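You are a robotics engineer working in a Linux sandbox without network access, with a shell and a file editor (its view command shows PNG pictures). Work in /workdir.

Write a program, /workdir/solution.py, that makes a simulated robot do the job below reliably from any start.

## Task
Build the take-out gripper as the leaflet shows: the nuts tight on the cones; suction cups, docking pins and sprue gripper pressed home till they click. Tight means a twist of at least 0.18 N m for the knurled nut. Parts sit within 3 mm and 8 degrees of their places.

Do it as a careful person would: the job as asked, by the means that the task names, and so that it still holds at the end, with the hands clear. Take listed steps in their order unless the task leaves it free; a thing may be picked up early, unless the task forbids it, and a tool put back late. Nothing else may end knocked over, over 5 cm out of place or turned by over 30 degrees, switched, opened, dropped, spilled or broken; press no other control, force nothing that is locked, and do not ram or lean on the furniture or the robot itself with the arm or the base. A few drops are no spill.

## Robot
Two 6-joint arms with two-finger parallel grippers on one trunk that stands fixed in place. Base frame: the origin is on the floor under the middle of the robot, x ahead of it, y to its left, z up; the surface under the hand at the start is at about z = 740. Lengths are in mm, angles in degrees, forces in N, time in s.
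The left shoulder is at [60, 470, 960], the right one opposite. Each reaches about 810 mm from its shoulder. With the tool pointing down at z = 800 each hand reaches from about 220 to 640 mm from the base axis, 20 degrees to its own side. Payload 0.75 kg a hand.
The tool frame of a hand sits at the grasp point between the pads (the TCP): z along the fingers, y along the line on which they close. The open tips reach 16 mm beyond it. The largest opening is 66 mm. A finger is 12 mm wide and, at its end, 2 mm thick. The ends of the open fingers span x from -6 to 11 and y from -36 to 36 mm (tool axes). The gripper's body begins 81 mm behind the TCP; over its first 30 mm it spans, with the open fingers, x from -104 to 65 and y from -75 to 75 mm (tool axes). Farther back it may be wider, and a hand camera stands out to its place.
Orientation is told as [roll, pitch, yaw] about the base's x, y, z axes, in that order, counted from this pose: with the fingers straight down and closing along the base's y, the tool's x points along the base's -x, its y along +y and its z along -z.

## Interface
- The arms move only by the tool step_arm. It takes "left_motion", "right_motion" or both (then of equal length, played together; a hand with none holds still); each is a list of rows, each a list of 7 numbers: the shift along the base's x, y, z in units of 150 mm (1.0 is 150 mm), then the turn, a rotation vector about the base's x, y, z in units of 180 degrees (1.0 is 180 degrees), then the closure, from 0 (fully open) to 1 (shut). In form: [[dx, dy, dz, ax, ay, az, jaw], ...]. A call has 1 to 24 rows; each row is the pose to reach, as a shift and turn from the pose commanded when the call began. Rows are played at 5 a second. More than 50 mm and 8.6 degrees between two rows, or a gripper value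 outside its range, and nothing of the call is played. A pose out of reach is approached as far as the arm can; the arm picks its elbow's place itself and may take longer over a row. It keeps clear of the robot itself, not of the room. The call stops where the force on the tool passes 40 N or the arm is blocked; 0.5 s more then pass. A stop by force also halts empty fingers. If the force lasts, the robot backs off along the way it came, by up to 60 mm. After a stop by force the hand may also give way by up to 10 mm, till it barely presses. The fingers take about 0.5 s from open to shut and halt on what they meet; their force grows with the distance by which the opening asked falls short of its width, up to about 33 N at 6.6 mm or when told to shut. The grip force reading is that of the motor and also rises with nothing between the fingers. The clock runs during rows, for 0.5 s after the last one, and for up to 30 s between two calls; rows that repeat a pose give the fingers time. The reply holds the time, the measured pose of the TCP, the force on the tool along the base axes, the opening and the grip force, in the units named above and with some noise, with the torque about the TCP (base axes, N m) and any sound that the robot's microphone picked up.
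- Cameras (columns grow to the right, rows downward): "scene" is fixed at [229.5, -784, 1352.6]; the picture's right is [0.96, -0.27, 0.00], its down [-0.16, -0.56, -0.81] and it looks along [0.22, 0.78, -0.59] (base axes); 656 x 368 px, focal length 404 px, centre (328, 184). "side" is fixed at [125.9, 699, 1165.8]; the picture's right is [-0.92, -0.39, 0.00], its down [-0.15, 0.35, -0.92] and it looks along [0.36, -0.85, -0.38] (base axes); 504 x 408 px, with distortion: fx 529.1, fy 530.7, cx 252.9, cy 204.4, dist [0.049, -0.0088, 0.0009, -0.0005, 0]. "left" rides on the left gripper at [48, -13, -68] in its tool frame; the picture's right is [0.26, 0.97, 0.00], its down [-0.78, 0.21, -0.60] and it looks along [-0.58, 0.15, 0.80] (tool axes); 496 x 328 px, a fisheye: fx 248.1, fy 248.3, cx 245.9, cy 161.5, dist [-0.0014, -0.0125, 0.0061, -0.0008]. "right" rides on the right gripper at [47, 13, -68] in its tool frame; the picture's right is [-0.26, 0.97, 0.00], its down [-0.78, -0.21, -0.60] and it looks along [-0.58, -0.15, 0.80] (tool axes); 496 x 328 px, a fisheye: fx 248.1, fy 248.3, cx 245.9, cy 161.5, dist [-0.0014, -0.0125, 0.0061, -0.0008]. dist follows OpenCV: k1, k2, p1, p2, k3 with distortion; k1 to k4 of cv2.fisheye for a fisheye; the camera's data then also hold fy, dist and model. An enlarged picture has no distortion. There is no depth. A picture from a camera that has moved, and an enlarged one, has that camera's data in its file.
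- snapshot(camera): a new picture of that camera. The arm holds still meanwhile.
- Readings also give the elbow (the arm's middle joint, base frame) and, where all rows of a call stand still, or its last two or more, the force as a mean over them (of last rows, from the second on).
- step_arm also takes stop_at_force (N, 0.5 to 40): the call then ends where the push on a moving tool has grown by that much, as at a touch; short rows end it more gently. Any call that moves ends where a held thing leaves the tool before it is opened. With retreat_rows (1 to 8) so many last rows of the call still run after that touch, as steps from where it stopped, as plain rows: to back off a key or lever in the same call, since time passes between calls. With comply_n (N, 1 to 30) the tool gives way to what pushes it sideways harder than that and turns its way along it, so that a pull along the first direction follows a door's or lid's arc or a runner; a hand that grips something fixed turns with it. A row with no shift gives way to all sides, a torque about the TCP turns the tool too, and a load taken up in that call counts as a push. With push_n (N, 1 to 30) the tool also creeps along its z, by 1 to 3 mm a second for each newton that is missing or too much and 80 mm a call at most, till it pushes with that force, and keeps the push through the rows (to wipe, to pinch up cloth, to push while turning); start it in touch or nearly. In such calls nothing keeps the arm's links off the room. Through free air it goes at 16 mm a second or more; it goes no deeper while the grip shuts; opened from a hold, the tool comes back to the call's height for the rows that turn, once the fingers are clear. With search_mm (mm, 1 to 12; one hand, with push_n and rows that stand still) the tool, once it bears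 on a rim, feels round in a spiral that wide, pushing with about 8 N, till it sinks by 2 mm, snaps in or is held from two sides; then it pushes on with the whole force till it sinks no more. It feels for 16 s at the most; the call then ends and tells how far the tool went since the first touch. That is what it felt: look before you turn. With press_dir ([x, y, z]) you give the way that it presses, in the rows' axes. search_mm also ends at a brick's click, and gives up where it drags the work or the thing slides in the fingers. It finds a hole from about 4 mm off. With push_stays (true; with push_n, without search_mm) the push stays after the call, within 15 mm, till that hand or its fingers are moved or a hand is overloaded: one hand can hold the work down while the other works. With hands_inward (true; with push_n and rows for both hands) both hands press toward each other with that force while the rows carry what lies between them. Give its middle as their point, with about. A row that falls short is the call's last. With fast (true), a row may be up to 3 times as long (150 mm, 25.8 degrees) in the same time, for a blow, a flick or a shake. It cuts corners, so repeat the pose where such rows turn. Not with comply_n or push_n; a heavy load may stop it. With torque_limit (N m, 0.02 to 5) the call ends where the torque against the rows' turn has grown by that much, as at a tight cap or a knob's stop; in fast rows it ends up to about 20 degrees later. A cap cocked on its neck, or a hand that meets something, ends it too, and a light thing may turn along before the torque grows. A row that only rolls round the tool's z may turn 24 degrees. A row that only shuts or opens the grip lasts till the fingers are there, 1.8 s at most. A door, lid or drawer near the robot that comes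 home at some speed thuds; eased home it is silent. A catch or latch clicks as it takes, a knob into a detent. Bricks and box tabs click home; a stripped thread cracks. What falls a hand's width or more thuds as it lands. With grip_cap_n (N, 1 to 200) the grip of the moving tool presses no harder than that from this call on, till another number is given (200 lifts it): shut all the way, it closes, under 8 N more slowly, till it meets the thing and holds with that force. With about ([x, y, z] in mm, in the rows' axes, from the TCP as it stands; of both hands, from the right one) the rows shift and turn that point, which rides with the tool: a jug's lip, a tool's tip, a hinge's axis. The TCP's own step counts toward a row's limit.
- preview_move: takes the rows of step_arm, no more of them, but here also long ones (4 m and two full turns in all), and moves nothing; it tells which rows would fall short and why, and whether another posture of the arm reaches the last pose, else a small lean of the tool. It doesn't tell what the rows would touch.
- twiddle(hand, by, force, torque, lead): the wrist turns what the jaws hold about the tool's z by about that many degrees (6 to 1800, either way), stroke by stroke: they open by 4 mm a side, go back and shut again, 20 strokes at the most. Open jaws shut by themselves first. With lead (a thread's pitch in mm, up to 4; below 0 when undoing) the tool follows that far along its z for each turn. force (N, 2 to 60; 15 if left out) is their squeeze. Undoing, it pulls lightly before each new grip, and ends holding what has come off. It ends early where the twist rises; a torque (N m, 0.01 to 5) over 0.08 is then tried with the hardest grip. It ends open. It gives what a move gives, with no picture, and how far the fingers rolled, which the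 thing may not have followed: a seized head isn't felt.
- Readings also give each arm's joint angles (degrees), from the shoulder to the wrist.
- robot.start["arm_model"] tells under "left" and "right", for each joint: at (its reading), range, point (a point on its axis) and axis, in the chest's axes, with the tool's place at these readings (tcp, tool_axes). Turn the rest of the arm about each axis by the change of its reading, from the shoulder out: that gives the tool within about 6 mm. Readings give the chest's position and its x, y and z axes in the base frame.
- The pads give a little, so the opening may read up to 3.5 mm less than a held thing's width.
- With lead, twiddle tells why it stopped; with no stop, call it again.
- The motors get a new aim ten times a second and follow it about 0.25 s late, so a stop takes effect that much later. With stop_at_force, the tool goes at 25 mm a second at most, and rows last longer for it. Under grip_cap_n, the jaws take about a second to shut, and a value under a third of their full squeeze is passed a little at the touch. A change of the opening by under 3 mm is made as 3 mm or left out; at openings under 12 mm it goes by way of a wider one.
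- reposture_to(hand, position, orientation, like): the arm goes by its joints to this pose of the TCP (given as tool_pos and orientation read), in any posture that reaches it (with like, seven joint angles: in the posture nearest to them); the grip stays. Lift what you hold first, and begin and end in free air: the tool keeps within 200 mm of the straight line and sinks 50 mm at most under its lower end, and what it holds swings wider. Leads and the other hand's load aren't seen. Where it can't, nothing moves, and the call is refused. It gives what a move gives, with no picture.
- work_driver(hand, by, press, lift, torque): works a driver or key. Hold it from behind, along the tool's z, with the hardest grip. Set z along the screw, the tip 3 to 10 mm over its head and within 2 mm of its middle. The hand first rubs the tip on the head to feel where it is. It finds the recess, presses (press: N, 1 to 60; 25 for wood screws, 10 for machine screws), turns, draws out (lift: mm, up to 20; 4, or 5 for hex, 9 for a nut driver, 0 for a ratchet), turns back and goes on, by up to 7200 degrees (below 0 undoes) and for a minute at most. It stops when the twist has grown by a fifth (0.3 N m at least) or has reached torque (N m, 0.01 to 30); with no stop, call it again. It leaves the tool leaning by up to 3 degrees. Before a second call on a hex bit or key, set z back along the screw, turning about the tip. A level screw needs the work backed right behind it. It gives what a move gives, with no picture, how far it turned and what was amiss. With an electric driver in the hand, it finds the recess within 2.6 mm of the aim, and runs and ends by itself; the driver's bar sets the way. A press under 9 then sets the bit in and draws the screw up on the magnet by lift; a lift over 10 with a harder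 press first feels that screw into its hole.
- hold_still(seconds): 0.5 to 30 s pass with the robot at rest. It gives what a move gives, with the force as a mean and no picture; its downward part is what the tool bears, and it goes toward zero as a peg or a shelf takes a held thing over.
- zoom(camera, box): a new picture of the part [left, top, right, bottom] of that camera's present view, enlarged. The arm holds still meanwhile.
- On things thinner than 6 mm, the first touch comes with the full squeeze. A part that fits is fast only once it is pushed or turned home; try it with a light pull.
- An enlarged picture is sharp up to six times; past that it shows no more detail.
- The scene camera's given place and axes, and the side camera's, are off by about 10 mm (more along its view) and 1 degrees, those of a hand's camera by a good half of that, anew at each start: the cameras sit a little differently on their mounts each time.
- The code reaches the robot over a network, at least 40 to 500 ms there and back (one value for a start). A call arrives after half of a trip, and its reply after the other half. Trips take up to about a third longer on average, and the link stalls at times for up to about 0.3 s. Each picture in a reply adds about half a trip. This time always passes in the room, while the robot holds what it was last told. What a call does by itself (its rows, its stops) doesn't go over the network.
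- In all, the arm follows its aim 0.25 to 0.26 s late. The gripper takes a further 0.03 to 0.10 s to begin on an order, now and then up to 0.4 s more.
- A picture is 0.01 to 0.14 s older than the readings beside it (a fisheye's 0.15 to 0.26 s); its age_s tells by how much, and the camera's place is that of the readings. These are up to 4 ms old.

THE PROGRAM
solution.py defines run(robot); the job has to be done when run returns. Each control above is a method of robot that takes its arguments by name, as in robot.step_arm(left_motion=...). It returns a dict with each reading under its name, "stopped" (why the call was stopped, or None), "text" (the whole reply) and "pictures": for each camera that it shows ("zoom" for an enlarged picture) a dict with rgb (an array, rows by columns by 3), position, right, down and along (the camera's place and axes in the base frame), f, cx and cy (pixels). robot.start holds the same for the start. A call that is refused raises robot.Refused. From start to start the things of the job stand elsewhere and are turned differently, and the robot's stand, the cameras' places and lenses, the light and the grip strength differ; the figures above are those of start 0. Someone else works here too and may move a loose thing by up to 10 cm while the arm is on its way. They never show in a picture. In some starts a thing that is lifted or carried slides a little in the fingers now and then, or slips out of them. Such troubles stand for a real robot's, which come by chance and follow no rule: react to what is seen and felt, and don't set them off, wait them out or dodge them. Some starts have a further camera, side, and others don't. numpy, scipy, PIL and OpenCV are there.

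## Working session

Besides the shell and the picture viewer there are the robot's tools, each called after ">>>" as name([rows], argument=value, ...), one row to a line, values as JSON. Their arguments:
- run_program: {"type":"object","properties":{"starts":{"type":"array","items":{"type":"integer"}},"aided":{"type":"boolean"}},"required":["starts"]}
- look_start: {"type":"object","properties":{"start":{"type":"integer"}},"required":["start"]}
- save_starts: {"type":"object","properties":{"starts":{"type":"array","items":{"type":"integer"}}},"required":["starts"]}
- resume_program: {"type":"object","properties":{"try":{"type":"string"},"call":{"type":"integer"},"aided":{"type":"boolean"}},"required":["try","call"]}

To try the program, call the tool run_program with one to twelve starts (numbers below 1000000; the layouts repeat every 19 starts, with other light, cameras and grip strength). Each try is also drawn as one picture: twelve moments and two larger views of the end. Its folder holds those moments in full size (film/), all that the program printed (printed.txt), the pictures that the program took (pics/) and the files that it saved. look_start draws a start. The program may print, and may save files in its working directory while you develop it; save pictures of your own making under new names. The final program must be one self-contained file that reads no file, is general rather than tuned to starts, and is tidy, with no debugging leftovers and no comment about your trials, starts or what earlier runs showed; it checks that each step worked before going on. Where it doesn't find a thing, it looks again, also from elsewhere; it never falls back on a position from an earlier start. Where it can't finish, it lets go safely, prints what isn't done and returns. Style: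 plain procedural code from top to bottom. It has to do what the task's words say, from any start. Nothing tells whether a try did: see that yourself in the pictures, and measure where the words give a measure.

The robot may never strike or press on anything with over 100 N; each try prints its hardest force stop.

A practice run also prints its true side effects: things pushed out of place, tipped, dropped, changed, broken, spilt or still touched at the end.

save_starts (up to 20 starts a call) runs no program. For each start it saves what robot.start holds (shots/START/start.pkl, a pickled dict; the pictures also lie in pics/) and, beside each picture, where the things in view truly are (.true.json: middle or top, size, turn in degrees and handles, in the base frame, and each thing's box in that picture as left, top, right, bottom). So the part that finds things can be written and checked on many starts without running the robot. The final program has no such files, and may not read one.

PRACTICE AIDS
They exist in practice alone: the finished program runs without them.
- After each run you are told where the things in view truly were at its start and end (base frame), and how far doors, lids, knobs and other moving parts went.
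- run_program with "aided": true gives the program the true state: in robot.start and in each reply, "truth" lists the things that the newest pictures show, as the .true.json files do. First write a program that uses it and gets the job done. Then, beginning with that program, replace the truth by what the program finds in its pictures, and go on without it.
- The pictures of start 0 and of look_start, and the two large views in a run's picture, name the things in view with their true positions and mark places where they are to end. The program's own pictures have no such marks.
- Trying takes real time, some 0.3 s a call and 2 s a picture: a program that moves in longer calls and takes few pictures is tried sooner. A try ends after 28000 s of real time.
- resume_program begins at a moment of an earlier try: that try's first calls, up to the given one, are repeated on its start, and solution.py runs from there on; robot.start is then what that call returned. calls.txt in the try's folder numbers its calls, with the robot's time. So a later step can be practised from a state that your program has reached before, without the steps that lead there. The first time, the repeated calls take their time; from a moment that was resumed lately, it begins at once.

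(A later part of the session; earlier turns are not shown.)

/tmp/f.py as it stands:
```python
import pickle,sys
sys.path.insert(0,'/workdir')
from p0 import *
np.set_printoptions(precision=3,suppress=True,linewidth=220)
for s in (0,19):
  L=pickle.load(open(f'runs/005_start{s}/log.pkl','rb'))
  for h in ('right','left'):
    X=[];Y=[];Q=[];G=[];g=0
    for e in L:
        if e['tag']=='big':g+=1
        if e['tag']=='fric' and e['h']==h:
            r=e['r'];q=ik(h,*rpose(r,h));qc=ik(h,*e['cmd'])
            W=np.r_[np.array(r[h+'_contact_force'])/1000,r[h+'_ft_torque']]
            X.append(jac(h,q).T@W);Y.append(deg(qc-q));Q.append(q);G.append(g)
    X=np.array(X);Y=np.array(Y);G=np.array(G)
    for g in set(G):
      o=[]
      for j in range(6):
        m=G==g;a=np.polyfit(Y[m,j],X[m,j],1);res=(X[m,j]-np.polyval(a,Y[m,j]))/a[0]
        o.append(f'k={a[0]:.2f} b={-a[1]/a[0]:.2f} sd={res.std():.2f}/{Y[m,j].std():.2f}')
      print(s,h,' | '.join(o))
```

```bash
cd /workdir && cat src/c.py src/d.py src/f.py src/dev.py
```

```text
# ---------------------------------------------------------------- room for the hand

# Radius and height of the cylinder that encloses each kind of part.
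BULK = {"cone": (17.9, 22.0), "nut": (13.3, 14.0), "cup": (14.3, 26.0), "sprue": (11.0, 81.0), "pin": (8.0, 83.0)}
RACK_OFFSET, RACK_HALF = np.array([-135.0, -140.0, -40.0]), np.array([22.0, 82.0, 10.0])
LEAFLET_HALF_WIDTH, LEAFLET_DEPTH, LEAFLET_HEIGHT, LEAFLET_LEAN, LEAFLET_LIP = 210.0, 193.0, 265.0, rad(27), 7.0
DECK_CENTRE, DECK_HALF = np.array([-30.0, 0.0, 670.0]), np.array([212.0, 620.0, 205.0])
FINGERTIP = np.array([2.6, 0.0, 16.0])


def box_points(low, high, pitch):
    axes = [np.linspace(a, b, int((b - a) / pitch) + 2) for a, b in zip(low, high)]
    points = np.stack(np.meshgrid(*axes), -1).reshape(-1, 3)
    return points[((points == low) | (points == high)).any(1)]


def finger_points():
    """Points on one finger, with y counted outward from its pad."""
    points = []
    for s in (0, 3, 7, 12, 17, 23, 30, 37, 45, 53, 61, 69, 78, 88):
        half = 5.5 + 0.326 * min(s, 69)
        for y in (0.08 * s, min(2 + 0.44 * s, 27)):
            points += [FINGERTIP + (x, y, -s) for x in np.linspace(-half, half, int(half / 4.5) + 2)]
    return np.array(points)


FINGER = finger_points()
FINGER_ENDS = 2 * int((FINGER[:, 2] > FINGERTIP[2] - 20).sum())
HAND_BODY = np.vstack([box_points((-20, -77, -112), (20, 77, -81), 16),
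                       box_points((-40, -35, -200), (40, 35, -112), 25),
                       [(x, y, z) for y in (-22, -11, 0, 11, 22) for x, z in
                        ((61, -71), (71, -81), (49, -78), (35, -83), (65, -110), (-102, -94), (-83, -104),
                         (-64, -112), (-111, -117), (-45, -112), (-100, -140))]])


def hand_points(opening):
    """Points on the hand, those on the ends of the fingers first."""
    finger = FINGER + [0, opening / 2, 0]
    return np.vstack([np.stack([finger, finger * [1, -1, 1]], 1).reshape(-1, 3), HAND_BODY])


def part_points(kind, foot, R):
    radius, height = BULK[kind]
    return np.vstack([circle(foot + z * R[:, 2], radius, 10, R)[0] for z in (0, height / 2, height)])


def box_distance(points, centre, R, half):
    local = np.tensordot(R.T, points - centre, (1, -1))
    d = [np.abs(x) - size for x, size in zip(local, half)]
    return np.sqrt(sum(np.maximum(x, 0) ** 2 for x in d)) + np.minimum(np.max(d, 0), 0)


def plate_distance(points):
    return box_distance(points, on_plate(np.array([0, 0, -25.0])), about_z(W.plate[3]), np.r_[PLATE_HALF, 25.0])


def leaflet_distance(points):
    x, y, z = np.moveaxis((points - [*W.leaflet[:2], TABLE_Z]) @ about_z(W.leaflet[2]), -1, 0)
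    in_front = z * np.sin(LEAFLET_LEAN) - x * np.cos(LEAFLET_LEAN)
    return np.max([in_front, np.abs(y) - LEAFLET_HALF_WIDTH, x - LEAFLET_DEPTH, z - LEAFLET_HEIGHT], 0) - 3


def posts(skip=()):
    """Upright cylinders on the table and the plate: x, y, radius, top."""
    found = [(*on_plate(stud)[:2], 5.0, W.plate[2] + STUD_HEIGHT) for stud in STUDS]
    found += [(*shoulder[:2], 95.0, 1020.0) for shoulder in SHOULDER.values()]
    for part in W.parts:
        if not any(part is other for other in skip):
            radius, height = BULK[part.kind]
            found.append((*part.foot[:2], radius, part.foot[2] + height))
    return np.array(found)


def clearance(points, skip=(), ends=0):
    """The least distance from each set of points to anything; the first few may come close to what is below."""
    table = points[..., 2] - TABLE_Z
    plate = plate_distance(points)
    table[..., :ends] += 30
    plate[..., :ends] += 30 * (points[..., :ends, 2].min(-1, keepdims=True, initial=1e4) > W.plate[2] - 4)
    d = np.min([table, plate, box_distance(points, on_plate(RACK_OFFSET), about_z(W.plate[3]), RACK_HALF),
                box_distance(points, DECK_CENTRE, LEVEL, DECK_HALF), leaflet_distance(points)], 0).min(-1)
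    low, high = points.reshape(-1, 3).min(0), points.reshape(-1, 3).max(0)
    for x, y, radius, top in posts(skip):
        if low[2] - 30 < top and (np.abs((low + high)[:2] / 2 - (x, y)) < (high - low)[:2] / 2 + radius + 30).all():
            side, above = np.hypot(points[..., 0] - x, points[..., 1] - y) - radius, points[..., 2] - top
            gap = np.hypot(np.maximum(side, 0), np.maximum(above, 0)) + np.minimum(np.maximum(side, above), 0)
            d = np.minimum(d, gap.min(-1))
    return d


def placed(points, p, R):
    """Points of the tool in the base frame, for a pose or a stack of poses."""
    return p[..., None, :] + points @ np.swapaxes(R, -1, -2)


def moving_points(hand):
    """The hand as it is now, with what it holds."""
    arm = W.arm[hand]
    points = hand_points(arm.gap)
    if arm.held:
        points = np.vstack([points, part_points(arm.held.kind, arm.grip.foot, arm.grip.R)])
    return points


def within_reach(hand, p, R, margin=2.0):
    """The position drawn toward the shoulder as far as the arm needs."""
    w = p - HAND_LENGTH * R[:, 2] - SHOULDER[hand] - W.arm[hand].model[14:17]
    room = np.sqrt(max((REACH - margin) ** 2 - w[2] ** 2, 1.0))
    return p - np.r_[unit(w[:2]), 0] * max(0.0, np.hypot(w[0], w[1]) - room)


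def travel(hand, p, R, rest=1):
    """Go from one free pose to another, over whatever stands between."""
    arm = W.arm[hand]
    points, skip, (p0, R0) = moving_points(hand), [arm.held], true_pose(hand)
    goal = joints_for(hand, p, R)
    ends = clearance(placed(points, np.array([p0, p]), np.array([R0, R])), skip)
    best = None
    for height in (0, 860, 900, 940, 990, 1050):
        stops = [joints_for(hand, within_reach(hand, np.r_[a[:2], height], axes), axes)
                 for a, axes in ((p0, R0), (p, R)) if a[2] < height - 5]
        path = stops + [goal]
        poses = [true_pose(hand, a + (b - a) * t) for a, b in zip([arm.q] + stops, path)
                 for t in np.linspace(0, 1, int(np.abs(b - a).max() / rad(3)) + 2)]
        away = np.array([[norm(x - p0), norm(x - p)] for x, _ in poses])
        wanted = np.minimum((ends - 2 + 0.15 * away).min(1), 22.0)
        spare = (clearance(placed(points, *map(np.array, zip(*poses))), skip) - wanted).min()
        if best is None or spare > best[0]:
            best = spare, path
        if spare >= 0:
            break
    if best[0] < -1: log('   TRAVEL spare', best[0], ends)  #D
    drive(hand, best[1], rest=rest)


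def park(hand):
    p = np.array([300.0, np.sign(SHOULDER[hand][1]) * 500, 960.0])
    if norm(true_pose(hand)[0] - p) > 40:
        travel(hand, p, attitude(bearing(hand, p), rad(10)), rest=0)


def use(hand):
    """Get the other arm out of the way."""
    park(HANDS[1 - HANDS.index(hand)])


# ---------------------------------------------------------------- planning

# For each kind: the opening that passes over it, the heights at which it is gripped, the height over
# the plate at which its foot meets the stud or the hole, and the height at which it is let go.
OPENING = {"cone": 45.0, "nut": 36.0, "cup": 38.0, "sprue": 34.0, "pin": 28.0}
GRIP_HEIGHTS = {"cone": (0,), "nut": (0,), "cup": (15, 22), "sprue": (33, 50), "pin": (48, 62)}
ENTRY = {"cone": STUD_HEIGHT, "nut": STUD_HEIGHT, "cup": STUD_HEIGHT, "sprue": 0.0, "pin": 0.0}
HOME = {"cone": 0.0, "nut": 22.0, "cup": 46.0, "sprue": -12.0, "pin": -13.0}
THREAD_START, THREAD_PITCH = 31.0, 1.5
TIGHT_TWIST, LAST_STROKE = 0.18, rad(18)
TILTS = rad([0, 10, -10, 20, -20, 27, -27, 33, -33, 39, -39, 45, -45])
SPINS = np.array([about_z(angle) for angle in rad(np.arange(0, 360, 10))])
HOOK_HEIGHT = {"cone": 19.5, "nut": 11.5, "cup": 22.0}
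ROOMY, TIGHT, BARELY = 12.0, 4.0, 0.0
NEVER = -1000.0


def make_grip(kind, tilt, height, aside=0.0, cost=0.0):
    """How a part sits in the hand: its foot and its axes in the tool frame."""
    R = attitude(0, tilt)
    height = max(height, 2.5 + abs(5.5 * np.sign(tilt) - aside) * abs(np.sin(tilt)) + 5 * np.cos(tilt))
    pads = FINGERTIP + (aside, 0, -10 if height > 30 else -5)
    return SimpleNamespace(kind=kind, foot=pads - height * R[2], R=R.T, cost=cost + 4 * abs(tilt) + 0.2 * (tilt < 0))


GRIPS = {kind: sorted((make_grip(kind, tilt, height, aside, 2.5 * k + abs(aside))
                       for k, height in enumerate(heights) for tilt in TILTS for aside in (0, -2.5, 2.5)),
                      key=lambda grip: grip.cost) for kind, heights in GRIP_HEIGHTS.items()}


def tool_pose(grip, foot, R):
    """The pose of the tool that has its part at this foot with these axes."""
    axes = R @ grip.R.T
    return foot - axes @ grip.foot, axes


def list_places():
    points = {"cone": STUDS, "nut": STUDS, "sprue": HOLES[1:2], "cup": STUDS, "pin": HOLES[::2]}
    return [SimpleNamespace(kind=kind, point=point + HOME[kind] * UP, turn=0.0, final=True)
            for kind in points for point in points[kind]]


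def open_places(kind):
    return [place for place in W.places if place.kind == kind and not any(part.place is place for part in W.parts)]


def place_pose(place):
    return on_plate(place.point), about_z(W.plate[3] + place.turn)


def stack_under(foot):
    return [part for part in W.parts if norm((part.foot - foot)[:2]) < 8]


def strain(hand, p, R):
    """A little for each awkward thing in a posture."""
    q = np.abs(np.degrees(joints_for(hand, p, R))).T
    return (0.05 * np.maximum(0, stretch(hand, p, R) - 565) + 0.08 * np.maximum(0, 28 - q[4])
            + 0.002 * q[5] + 0.03 * np.maximum(0, q[5] - 145) + 0.004 * q[3])


def rate_spins(hand, grip, foot, R, rise, least):
    """For each spin of a grip about the part's axis, how well the hand can be there; 0 is best."""
    p, axes = tool_pose(grip, foot, R @ SPINS)
    reach = REACH if least >= TIGHT else UTMOST_REACH
    able = reachable(hand, p + rise * UP, axes, reach) & reachable(hand, p, axes, reach)
    room = np.full(len(SPINS), NEVER)
    if able.any():
        room[able] = clearance(placed(hand_points(OPENING[grip.kind]), p[able], axes[able]), stack_under(foot), FINGER_ENDS)
    return np.where(room >= least, -(ROOMY - np.minimum(room, ROOMY)) ** 2 / ROOMY - strain(hand, p, axes), NEVER)


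def rate_taking(hand, grip, part, least):
    return rate_spins(hand, grip, part.foot, part.R, 40.0, least)


def rate_putting(hand, grip, place, least):
    rise = ENTRY[place.kind] - place.point[2] + 8 if place.point[2] > -20 else 20.0
    return rate_spins(hand, grip, *place_pose(place), rise, least)


def plan_transfer(part, place, least, memo):
    """The best way to carry a part to a place, or just to take it up, in one grip; None if there is none."""
    def rated(rate, hand, grip, thing):
        key = hand, id(grip), id(thing), least
        if key not in memo:
            memo[key] = thing, rate(hand, grip, thing, least)
        return memo[key][1]

    best = None
    for grip in GRIPS[part.kind]:
        if best and best.score > -grip.cost - 0.5:
            break
        for hand in HANDS:
            taking = rated(rate_taking, hand, grip, part)
            if taking.max() == NEVER:
                continue
            putting = rated(rate_putting, hand, grip, place) if place else np.zeros(len(SPINS))
            if part.kind == "sprue":
                putting = np.maximum(putting, np.roll(putting, len(SPINS) // 2))
            else:
                putting = putting.max()
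            scores = taking + putting - grip.cost
            if scores.max() > (best.score if best else NEVER / 2):
                p, R = tool_pose(grip, part.foot, part.R @ SPINS[scores.argmax()])
                best = SimpleNamespace(score=scores.max(), part=part, place=place, hand=hand, p=p, R=R, shift=None)
    return best


def moved(part, foot, R):
    return SimpleNamespace(**dict(vars(part), foot=foot, R=R))


def resting_places(part):
    """Free places at which a part can be set down on its way, those in easy reach of both arms first."""
    if part.kind in ("sprue", "pin"):
        spots = [SimpleNamespace(kind=part.kind, point=hole - 6 * UP, turn=angle, final=False) for hole in HOLES
                 for angle in rad([0, 45, 90, 135] if part.kind == "sprue" else [0])]
        spots = [spot for spot in spots if all(other is part for other in stack_under(place_pose(spot)[0]))]
    else:
        spots = [SimpleNamespace(kind=part.kind, point=np.array([x, y, TABLE_Z - PLATE_Z]), turn=0.0, final=False)
                 for x in np.arange(-190, 60, 20.0) for y in np.arange(-300, 301, 20.0)]
        shapes = np.array([part_points(part.kind, *place_pose(spot)) for spot in spots])
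        room = clearance(shapes, [part], shapes.shape[1])
        spots = [spot for spot, gap in zip(spots, room) if gap > 24 and place_pose(spot)[0][0] > 260]
    return sorted(spots, key=lambda spot: max(norm(place_pose(spot)[0] - shoulder) for shoulder in SHOULDER.values()))


def plan_relay(part, place, least, memo):
    """A move to a resting place from which the part can go on to its own place."""
    plans, others = [], [other for other in W.parts if other is not part]
    for spot in resting_places(part)[:24]:
        first = plan_transfer(part, spot, least, memo)
        if first:
            parts, W.parts = W.parts, others
            second = plan_transfer(moved(part, *place_pose(spot)), place, TIGHT, memo)
            W.parts = parts
            if second:
                first.score += second.score
                plans.append(first)
        if len(plans) >= 4 and part.kind != "sprue":
            break
    return max(plans, key=lambda plan: plan.score, default=None)


def hook_attitudes():
    """Tool axes at which one corner of the shut fingers is lowest, and that corner."""
    R = np.array([attitude(heading, lean) @ about_z(spin) for heading in rad(np.arange(0, 360, 10))
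                  for lean in rad(np.arange(20, 61, 4)) for spin in rad(np.arange(0, 360, 10))])
    R = R[(np.abs(R[:, 2, 0]) > 0.25) & (np.abs(R[:, 2, 1]) < 0.65)]
    return R, FINGERTIP - np.column_stack([5.5 * np.sign(R[:, 2, 0]), 2 * np.clip(R[:, 2, 1] / 0.4, -1, 1), 0 * R[:, 2, 2]])


def plan_slide(part):
    """How to draw a part out of a tight corner with a corner of the shut fingers in its bore."""
    R, corner = hook_attitudes()
    p = part.foot + HOOK_HEIGHT[part.kind] * UP - np.einsum("nij,nj->ni", R, corner)
    fingers, hooks = hand_points(0), []
    for hand in HANDS:
        able = np.flatnonzero(reachable(hand, p + 12 * UP, R, UTMOST_REACH) & reachable(hand, p, R, UTMOST_REACH))
        able = able[plate_distance(placed(fingers[:2 * len(FINGER):7], p[able], R[able])).min(-1) > -4]
        for some in np.array_split(able, len(able) // 300 + 1) if len(able) else ():
            room = clearance(placed(fingers, p[some], R[some]), [part], FINGER_ENDS)
            scores = np.minimum(room, ROOMY) - 3 * np.abs(R[some, 2, 1]) - strain(hand, p[some], R[some]) / 2
            hooks += [(score, hand, k) for score, k in zip(scores, some)]
    hooks = sorted(hooks, reverse=True)[:60]
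    shape, best = part_points(part.kind, part.foot, LEVEL), None
    parts, W.parts = W.parts, [other for other in W.parts if other is not part]
    for direction in rad(np.arange(0, 360, 15)):
        for length in (30, 45, 60, 80, 100, 125):
            shift = length * about_z(direction)[:, 0]
            way = np.outer(np.linspace(0, 1, length // 10 + 1), shift)
            room = clearance(shape + way[:, None], (), len(shape))
            able = [(score, hand, k) for score, hand, k in hooks if reachable(hand, p[k] + shift + 12 * UP, R[k], UTMOST_REACH)]
            if room.min() < min(room[0], 8) - 1 or not able:
                break
            taking = plan_transfer(moved(part, part.foot + shift, LEVEL), None, 8.0, {})
            if taking:
                for score, hand, k in able[:12]:
                    room = clearance(placed(fingers, p[k] + way, R[k]), (), FINGER_ENDS)
                    score += min(room.min(), ROOMY) - min(room[0], ROOMY) - 0.015 * length + taking.score / 5
                    if best is None or score > best.score:
                        best = SimpleNamespace(score=score, room=room.min(), part=part, hand=hand, p=p[k], R=R[k],
                                               corner=corner[k], shift=shift)
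                break
    W.parts = parts
    return best if best and best.room > BARELY - 3 else None


def choose_pair(kind):
    """The part to go on with and its place, such that all parts of the kind get there with the least trouble."""
    parts, places, memo = loose_parts(kind), open_places(kind), {}
    plans = [[plan_transfer(part, place, TIGHT, memo) for place in places] for part in parts]
    scores = np.array([[plan.score if plan else -25 for plan in row] for row in plans])
    scores -= np.array([[4 * part.setbacks] for part in parts])
    i, j = max(zip(*linear_sum_assignment(scores, maximize=True)), key=lambda pair: scores[pair])
    return parts[i], places[j]


def plan_move(part, place):
    """The next move of a part toward a place: straight there, to a resting place, or a slide."""
    memo = {}
    if plan_transfer(part, None, TIGHT, memo):
        plan = plan_transfer(part, place, TIGHT, memo) or plan_relay(part, place, TIGHT, memo)
        slide = None
    else:
        slide = plan_slide(part) if part.kind in HOOK_HEIGHT else None
        plan = slide if slide and slide.room > TIGHT else None
    plan = (plan or plan_transfer(part, place, 2.0, memo) or plan_relay(part, place, 2.0, memo) or slide
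            or plan_transfer(part, place, BARELY, memo) or plan_relay(part, place, BARELY, memo))
    if plan is None:
        raise Trouble(f"no way was found to bring a {part.kind} to its place")
    return plan


def plan_strokes(foot):
    """The hand, the grip and the longest sweep of spins with which a nut can be turned."""
    plans, count = [], len(SPINS)
    for tilt in TILTS:
        grip = make_grip("nut", tilt, 0, 0.0 if tilt else -1.5)
        for hand in HANDS:
            free = rate_spins(hand, grip, foot, LEVEL, 12.0, 7.0) > -4.5
            q = joints_for(hand, *tool_pose(grip, foot, SPINS))
            joined = free & np.roll(free, 1) & (np.abs(q - np.roll(q, 1, 0)).max(1) < rad(25))
            for first in range(count):
                steps = np.argmin(np.r_[joined[(first - np.arange(30)) % count], False])
                plans.append((steps - 10 * abs(tilt) - 3 * (tilt != 0) - 0.1 * (tilt < 0), steps, hand, grip, first))
    _, steps, hand, grip, first = max((plan for plan in plans if plan[1] >= 2), key=lambda plan: plan[0], default=[0] * 5)
    if not steps:
        raise Trouble("no way was found to turn a nut")
    return hand, grip, first * 2 * np.pi / count, steps * 2 * np.pi / count


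# ---------------------------------------------------------------- the job

def holder():
    return next((hand for hand in HANDS if W.arm[hand].held), None)


def advance(kind):
    """Make one move toward having the parts of a kind mounted."""
    if len(loose_parts(kind)) < len(open_places(kind)):
        search([kind])
    if not loose_parts(kind):
        raise Trouble(f"no loose {kind} was found")
    part, place = choose_pair(kind)
    if getattr(W, 'sought', 0): [take_over(h) for h in HANDS]; W.sought = False  #D
    part.setbacks += 1
    plan = plan_move(part, place)
    for _ in range(3):
        log('plan', kind, part.foot, place.point, plan.hand, 'score %.1f' % plan.score, 'shift', plan.shift, 'z', plan.R[:, 2], plan.shift is None and plan.place.point)  #D
        hand, hover = plan.hand, hover_pose(plan)
        use(hand)
        order_opening(hand, OPENING[kind])
        inspect(hand, part, hover)
        plan = plan_move(part, place)
        if plan.hand == hand and norm(hover_pose(plan)[0] - hover[0]) < 40:
            break
    use(plan.hand)
    if plan.shift is not None:
        slide(plan)
    else:
        take(plan)
        put(plan.hand, plan.place)
        if part.place:
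            height_in_place(look(plan.hand), part)
    part.setbacks -= 1


def recover():
    """After trouble: draw back, and set down or write off what was in a hand."""
    for hand in HANDS:
        arm = W.arm[hand]
        if arm.held:
            set_opening(hand, 0)
            if not grips_it(hand, arm.held.kind):
                log('LOST', arm.held.kind, arm.held.foot, arm.gap)  #D
                forget(arm.held)
                arm.held = None
                look(hand)  #D
        if true_pose(hand)[0][2] < 900:
            rise(hand, 40)
        if arm.held:
            for place in open_places(arm.held.kind) + resting_places(arm.held):
                if rate_putting(hand, arm.grip, place, TIGHT).max() > NEVER:
                    put(hand, place)
                    break


def persist(work, done, patience):
    """Repeat a piece of work till it is done, putting up with so many setbacks."""
    setback = False
    for _ in range(40):
        try:
            if setback:
                recover()
            setback = False
            if done():
                return
            work()
        except Trouble as trouble:
            log('TROUBLE', trouble)  #D
            patience, setback = patience - 1, True
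            if patience < 0:
                raise
    raise Trouble("the work made no headway")


def slack_nuts():
    return [part for part in W.parts if part.kind == "nut" and part.place and not part.tight]


def assemble():
    if 'BLOB' not in globals():  #D
        survey()  #D
    checkpoint('survey')  #D
    for kind in ("cone", "nut", "sprue", "cup", "pin"):
        if ONLY and kind not in ONLY: continue  #D
        persist(lambda: advance(kind), lambda: not open_places(kind), 8 if not ONLY else 3)
        checkpoint(kind)  #D
        if kind == "nut":
            persist(lambda: tighten(slack_nuts()[0]), lambda: not slack_nuts(), 6)
            checkpoint('tight')  #D


def run(robot):
    robot = Spy(robot)  #D
    if 'BLOB' in globals(): restore(robot, BLOB)  #D
    else: begin(robot); keep_cams(robot)  #D
    try:
        assemble()
    except Trouble as trouble:
        print("Not finished:", trouble)
    except Exception: log(format_exc()); print('CRASH', format_exc()[-300:])  #D
    try:
        for hand in HANDS:
            park(hand)
    finally: dump()  #D

# ---- development only
import pickle, time, sys
from traceback import format_exc
np.set_printoptions(precision=1, suppress=True, linewidth=250)
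LOG = []
LOGFILE = []
class Spy:
    def __init__(s, robot):
        s.robot, s.start, s.Refused, s.n, s.truth = robot, robot.start, robot.Refused, 0, robot.start.get('truth')
        s.txt = open('texts.txt', 'w'); LOGFILE.append(open('log.txt', 'w'))
    def __getattr__(s, name):
        def call(**kw):
            r = getattr(s.robot, name)(**kw); s.n += 1
            if r.get('truth') is not None: s.truth = r['truth']
            if name == 'zoom' and kw['camera'] in HANDS:
                pic = dict(r['pictures']['zoom']); pic['rgb'] = cv2.imencode('.jpg', pic['rgb'], [1, 95])[1]
                LOG.append(dict(n=s.n, hand=kw['camera'], picture=pic, truth=r.get('truth'), state=pickle.dumps({k: v for k, v in state().items() if k != 'sightings'})))
            short = {k: (v if 'motion' not in k else (len(v), np.round(v[-1], 3).tolist())) for k, v in kw.items()}
            lines = [l for l in r['text'].split('\n') if not l.startswith(('left_', 'right_', 'chest', 'time_s', 'left joints', 'right joints'))]
            s.txt.write(f"{s.n} t={r.get('time_s')} {name} {short} stopped={r.get('stopped')} gap={r.get('left_finger_gap')},{r.get('right_finger_gap')} | {' / '.join(lines)[:400]}\n"); s.txt.flush()
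            heard = [l for l in lines if l.startswith('heard') or 'out of reach' in l]
            if heard or r.get('stopped'): log('   !!', heard, r.get('stopped'))
            return r
        return call
def log(*a):
    if LOGFILE: print(f"{W.robot.n:4d} {W.reply.get('time_s', 0):6.0f}", ' '.join(str(x) for x in a).replace('np.float64', '').replace('np.int64', '').replace('array', '').replace('np.float32', ''), file=LOGFILE[0], flush=True)
def state(): return {k: v for k, v in vars(W).items() if k not in ('robot', 'reply')}
def checkpoint(name):
    pickle.dump((W.robot.n, state()), open(f'cp_{name}.pkl', 'wb')); log('CHECKPOINT', name)
def restore(robot, blob):
    import base64, zlib
    n, st = pickle.loads(zlib.decompress(base64.b64decode(blob))); vars(W).update(st); W.robot = robot; robot.n = n; W.reply = robot.start
DRIVES = []
def dump(): pickle.dump(LOG, open('log.pkl', 'wb')); pickle.dump(DRIVES, open('drives.pkl', 'wb'))
def say(tag, hand, goal=None):
    p, R = true_pose(hand)
    log('  ', tag, 'err', None if goal is None else p - goal, 'F', np.array(W.reply[hand + '_contact_force']), 'Tz', W.reply[hand + '_ft_torque'][2], 'gap', W.arm[hand].gap)
def truth(part):
    T = [t for t in (W.robot.truth or []) if part.kind in t['name']]
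    if not T: return ''
    t = min(T, key=lambda t: norm(np.array(t['centre'][:2]) - part.foot[:2])); return 'TRUE', t['centre'], t['yaw'], t['tilt']
def shot(X, half=60):
    cam = 'side' if 'side' in W.cams else 'scene'; p = W.cams[cam]
    d = np.array(X) + 15 * UP - p['position']; z = d @ p['along']
    u, v = p['cx'] + p['f'] * d @ p['right'] / z, p['cy'] + p['f'] * d @ p['down'] / z; w = half * p['f'] / z
    H, Wd = p['shape']
    if SHOTS and 0 < u < Wd and 0 < v < H: W.robot.zoom(camera=cam, box=[float(x) for x in (max(0, u - w), max(0, v - w), min(Wd, u + w), min(H, v + w))]); log('   shot', cam)
SHOTS = True
def keep_cams(robot):
    W.cams = {k: dict({a: b for a, b in p.items() if a != 'rgb'}, shape=p['rgb'].shape[:2]) for k, p in robot.start['pictures'].items()}
def drawfit(view, edges, k=1, im=None):
    if im is None: im = cv2.resize(view.rgb[..., ::-1].astype(np.uint8), None, fx=k, fy=k, interpolation=cv2.INTER_CUBIC)
    for uv, i in zip(edges.uv, edges.good): cv2.circle(im, tuple(((uv + .5) * k - .5).round().astype(int)), 1, (0, 255, 0) if i else (255, 0, 255), -1)
    return im
ONLY = ("sprue", "cup", "pin")
def seek(hand, place, pose_at):
    arm = W.arm[hand]; f0 = arm.held.foot.copy(); t0 = W.reply['time_s']
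    r = W.robot.step_arm(**{hand + '_motion': [[0.0] * 6 + [arm.jaw]] * 2}, push_n=8, search_mm=4, press_dir=[0, 0, -1]); note_reply(r)
    log('   SEEK', place.kind, 'moved', arm.held.foot - f0, 'h %.1f' % foot_height(hand), 'dt %.0f' % (r['time_s'] - t0), r['stopped'], [l for l in r['text'].split('\n') if not l.startswith(('left', 'right', 'chest', 'time_s'))], r[hand + '_contact_force'])
    resync(arm); W.sought = True
```

```bash
cd /workdir && cat ih2.py off.py sub.py summ.py seg.sh cups.py sim2.py | cut -c1-260
```

```text
exec(open('ih.py').read().split("if __name__")[0])
import re
def held_part(view, doubt):
    arm = W.arm[view.hand]
    kind, (p, R) = arm.held.kind, true_pose(view.hand, view.q)
    pinch = np.interp(arm.gap, (21.3, 25.3), (0.85, 1.0)) if kind == "cup" else 1.0
    pads = p + R @ (FINGERTIP - 5 * UP)
    def attempt(drop, tilt, slid):
        swing = turn(tilt * R[:, 1])
        foot, axes = pads + swing @ (p + R @ arm.grip.foot - pads) - drop * UP, swing @ R @ arm.grip.R
        spread = [slid, 0.9, slid, rad(0.5), rad((3.0 if kind == "cup" else 1.5) * slid), rad(0.5)]
        fit = fit_part(view, kind, foot, axes, R, spread, 2.5 * slid, pinch)
        if fit is None: return 0.0, None
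        like = likeness(view, kind, fit.foot, fit.R)
        fit.info=(drop,int(np.degrees(tilt)),slid,round(fit.edges.good.mean(),2),len(fit.edges.good),round(like.inside,2),round(like.rim,2))
        return fit.edges.good.sum() / max(len(fit.edges.good), 30) - like.rim, fit
    out=[attempt(0,0,doubt)]
    out+=[attempt(d,0,3.0) for d in range(-18,int(BULK[kind][1]*0.5)+1,6)]
    out+=[attempt(d,rad(t),3.0) for d in (0,-6) for t in (-60,-45,-30,-15,15,30,45,60)]
    return out
def job(d):
    L=load(d); lines=open(f'runs/{d}/log.txt').read().split('\n'); done=set(); res=[]
    for l in lines:
        m=re.match(r'\s*(\d+)\s+\d+\s+inhand (\w+)',l)
        if not m or m.group(1) in done: continue
        done.add(m.group(1)); v=view_of(L,max(e['n'] for e in L if e['n']<=int(m.group(1)))); out=held_part(v,1.5)
        k=max(range(1,len(out)),key=lambda k:out[k][0]); a,b=out[0],out[k]
        T=[t for t in W.truth if m.group(2) in t['name']]
        def err(fit):
            if fit is None or not T: return None
            c=fit.foot+fit.R[:,2]*BULK[fit.kind][1]/2; t=min(T,key=lambda t:norm(t['centre']-c)); return round(t['centre'][2]-c[2],1), round(t['tilt']-np.degrees(np.arccos(fit.R[2,2])))
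        res.append((d,int(m.group(1)),m.group(2),round(a[0],2),a[1] and a[1].info,err(a[1]),round(b[0],2),b[1] and b[1].info,err(b[1])))
    return res
if __name__=='__main__':
    from multiprocessing import Pool
    with Pool(2) as P: R=sum(P.map(job,['014_start42','014_start46','013_start2','013_start5','013_start7','013_start18'],1),[])
    pickle.dump(R,open('ih2.pkl','wb'))
    for kind in SHAPES:
        r=[x for x in R if x[2]==kind]; print(kind,len(r),np.percentile([x[3] for x in r],[10,25,50,90]).round(2).tolist())
    for x in R:
        if x[6]>x[3]+0.1 or x[3]<0.5: print(str(x).replace('np.float64','').replace('np.float32','').replace('(','').replace(')','').replace(',','').replace("'",''))
exec(open('/workdir/lib.py').read())
import glob,json
def load(run): return pickle.load(open(f'/workdir/runs/{run}/log.pkl','rb'))
def view_of(L,n):
    e=next(e for e in L if e['n']>=n); vars(W).update(pickle.loads(e['state'])); W.sightings=[]; W.truth=e['truth']
    v=make_view(e['hand'],dict(e['picture'],rgb=cv2.imdecode(e['picture']['rgb'],1))); v.n=e['n']; return v
def bgr(v,g=1.): return (255*(v.rgb[...,::-1]/255.)**g).astype(np.uint8).copy()
def sub(f,a,b,n=1):
    s=open(f'/workdir/src/{f}.py').read(); assert s.count(a)==1 or (n==0 and a in s),(f,a,s.count(a)); open(f'/workdir/src/{f}.py','w').write(s.replace(a,b))
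import re,glob,sys
import numpy as np
np.set_printoptions(precision=1,suppress=True)
for d in sorted(glob.glob(f'runs/{sys.argv[1]}*'),key=lambda d:int(d.split('start')[1])):
    T=open(d+'/log.txt').read().split('\n')
    cps=[l.split()[3][:3]+':'+l.split()[1] for l in T if 'CHECKPOINT' in l]
    print(d[5:],' '.join(cps),'| plans',sum(' plan ' in l for l in T),'aimed',sum('aimed' in l for l in T),'search',sum(' search ' in l for l in T),'slides',sum('over bore' in l for l in T),'set',sum('set down' in l for l in T),'noplate',sum('no plate' in l fo
    skip=sys.argv[2] if len(sys.argv)>2 else 'zzzz'
    for l in T:
        if re.search('TROUBLE|LOST|TRAVEL|!!|Error',l) and not re.search(skip,l): print('    ',re.sub(r'\s+',' ',l)[:150])
# usage: seg.sh run from to
awk -v a=$2 -v b=$3 '$1>=a && $1<=b' runs/$1/log.txt | grep -v "  plate \|shot" | sed 's/  */ /g; s/(\[ /([/g; s/ Tz [-0-9.]*//; s/stopped in row/row/; s/(the readings.*//; s/; the commanded.*//' | cut -c1-${4:-150}
import re,glob,sys
kind=sys.argv[2]
for d in sorted(glob.glob(f'runs/{sys.argv[1]}*'),key=lambda d:int(d.split('start')[1])):
    out='';on=False;n=0
    for l in open(d+'/log.txt'):
        if ' plan ' in l:
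            on=' plan '+kind in l
            if on:
                z=re.search(r' z \[(.*?)\]',l).group(1).split(); n=0
                import math; out+='\n  %s t%d '%(l.split()[0],round(math.degrees(math.asin(min(1,math.hypot(float(z[0]),float(z[1])))))))
        if not on or n>2: continue
        if 'shut err' in l: out+='g'+l.split()[-1]
        m=re.search(r'entering (\S+) err \[(.*?)\]',l)
        if m:
            n+=1; e=[float(x) for x in m.group(2).split()]
            if n<=2: out+=' | e%.1f(%.1f)'%(float(m.group(1)),(e[0]**2+e[1]**2)**.5)
        m=re.search(r'push (\d+) (\S+) err',l)
        if m: out+=' %.0f'%float(m.group(2))
        if 'snap' in l: out+=' *'
    print(d[5:],re.sub(r'\n  \d+ t\d+ (?=\n|$)','',out))
exec(open('/workdir/sim0.py').read().split("if __name__")[0])
def job(s):
    setup2(s); out=[]; t0=time.time()
    for p in W.parts: p.setbacks=0
    for kind in ('cone','nut','sprue'):
        for a,b in zip(loose_parts(kind),open_places(kind)): a.place=b; a.foot,a.R=place_pose(b)
    kind='cup'
    while open_places(kind):
        a,b=choose_pair(kind); rel=(a.foot-W.plate[:3])[:2].round()
        try: m=plan_move(a,b)
        except Trouble:
            out.append(f'FAIL {rel}'); a.place=b; a.foot,a.R=place_pose(a.place); continue
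        R=m.R
        if m.shift is not None:
            out.append(f'[slide {rel} {m.hand[0]} room {m.room:.1f} by {m.shift[:2].round()}]'); a.foot=a.foot+m.shift; continue
        r=clearance(placed(hand_points(OPENING[kind]),m.p,m.R),[a],FINGER_ENDS)
        if m.place.final: a.place=m.place
        out.append(('' if m.place.final else 'relay')+f'({m.hand[0]} r{min(r,20):.0f} t{np.degrees(np.arcsin(R[2,0])):.0f}'+(f' {rel})' if r<6 else ')'))
        a.foot,a.R=place_pose(m.place)
    return ' '.join([str(s),str(W.plate[:2])]+out+['%.0fs'%(time.time()-t0)])
if __name__=='__main__':
    from multiprocessing import Pool
    with Pool(2) as P:
        for l in P.map(job,[int(a) for a in sys.argv[1:]] or range(19),1): print(l)
```

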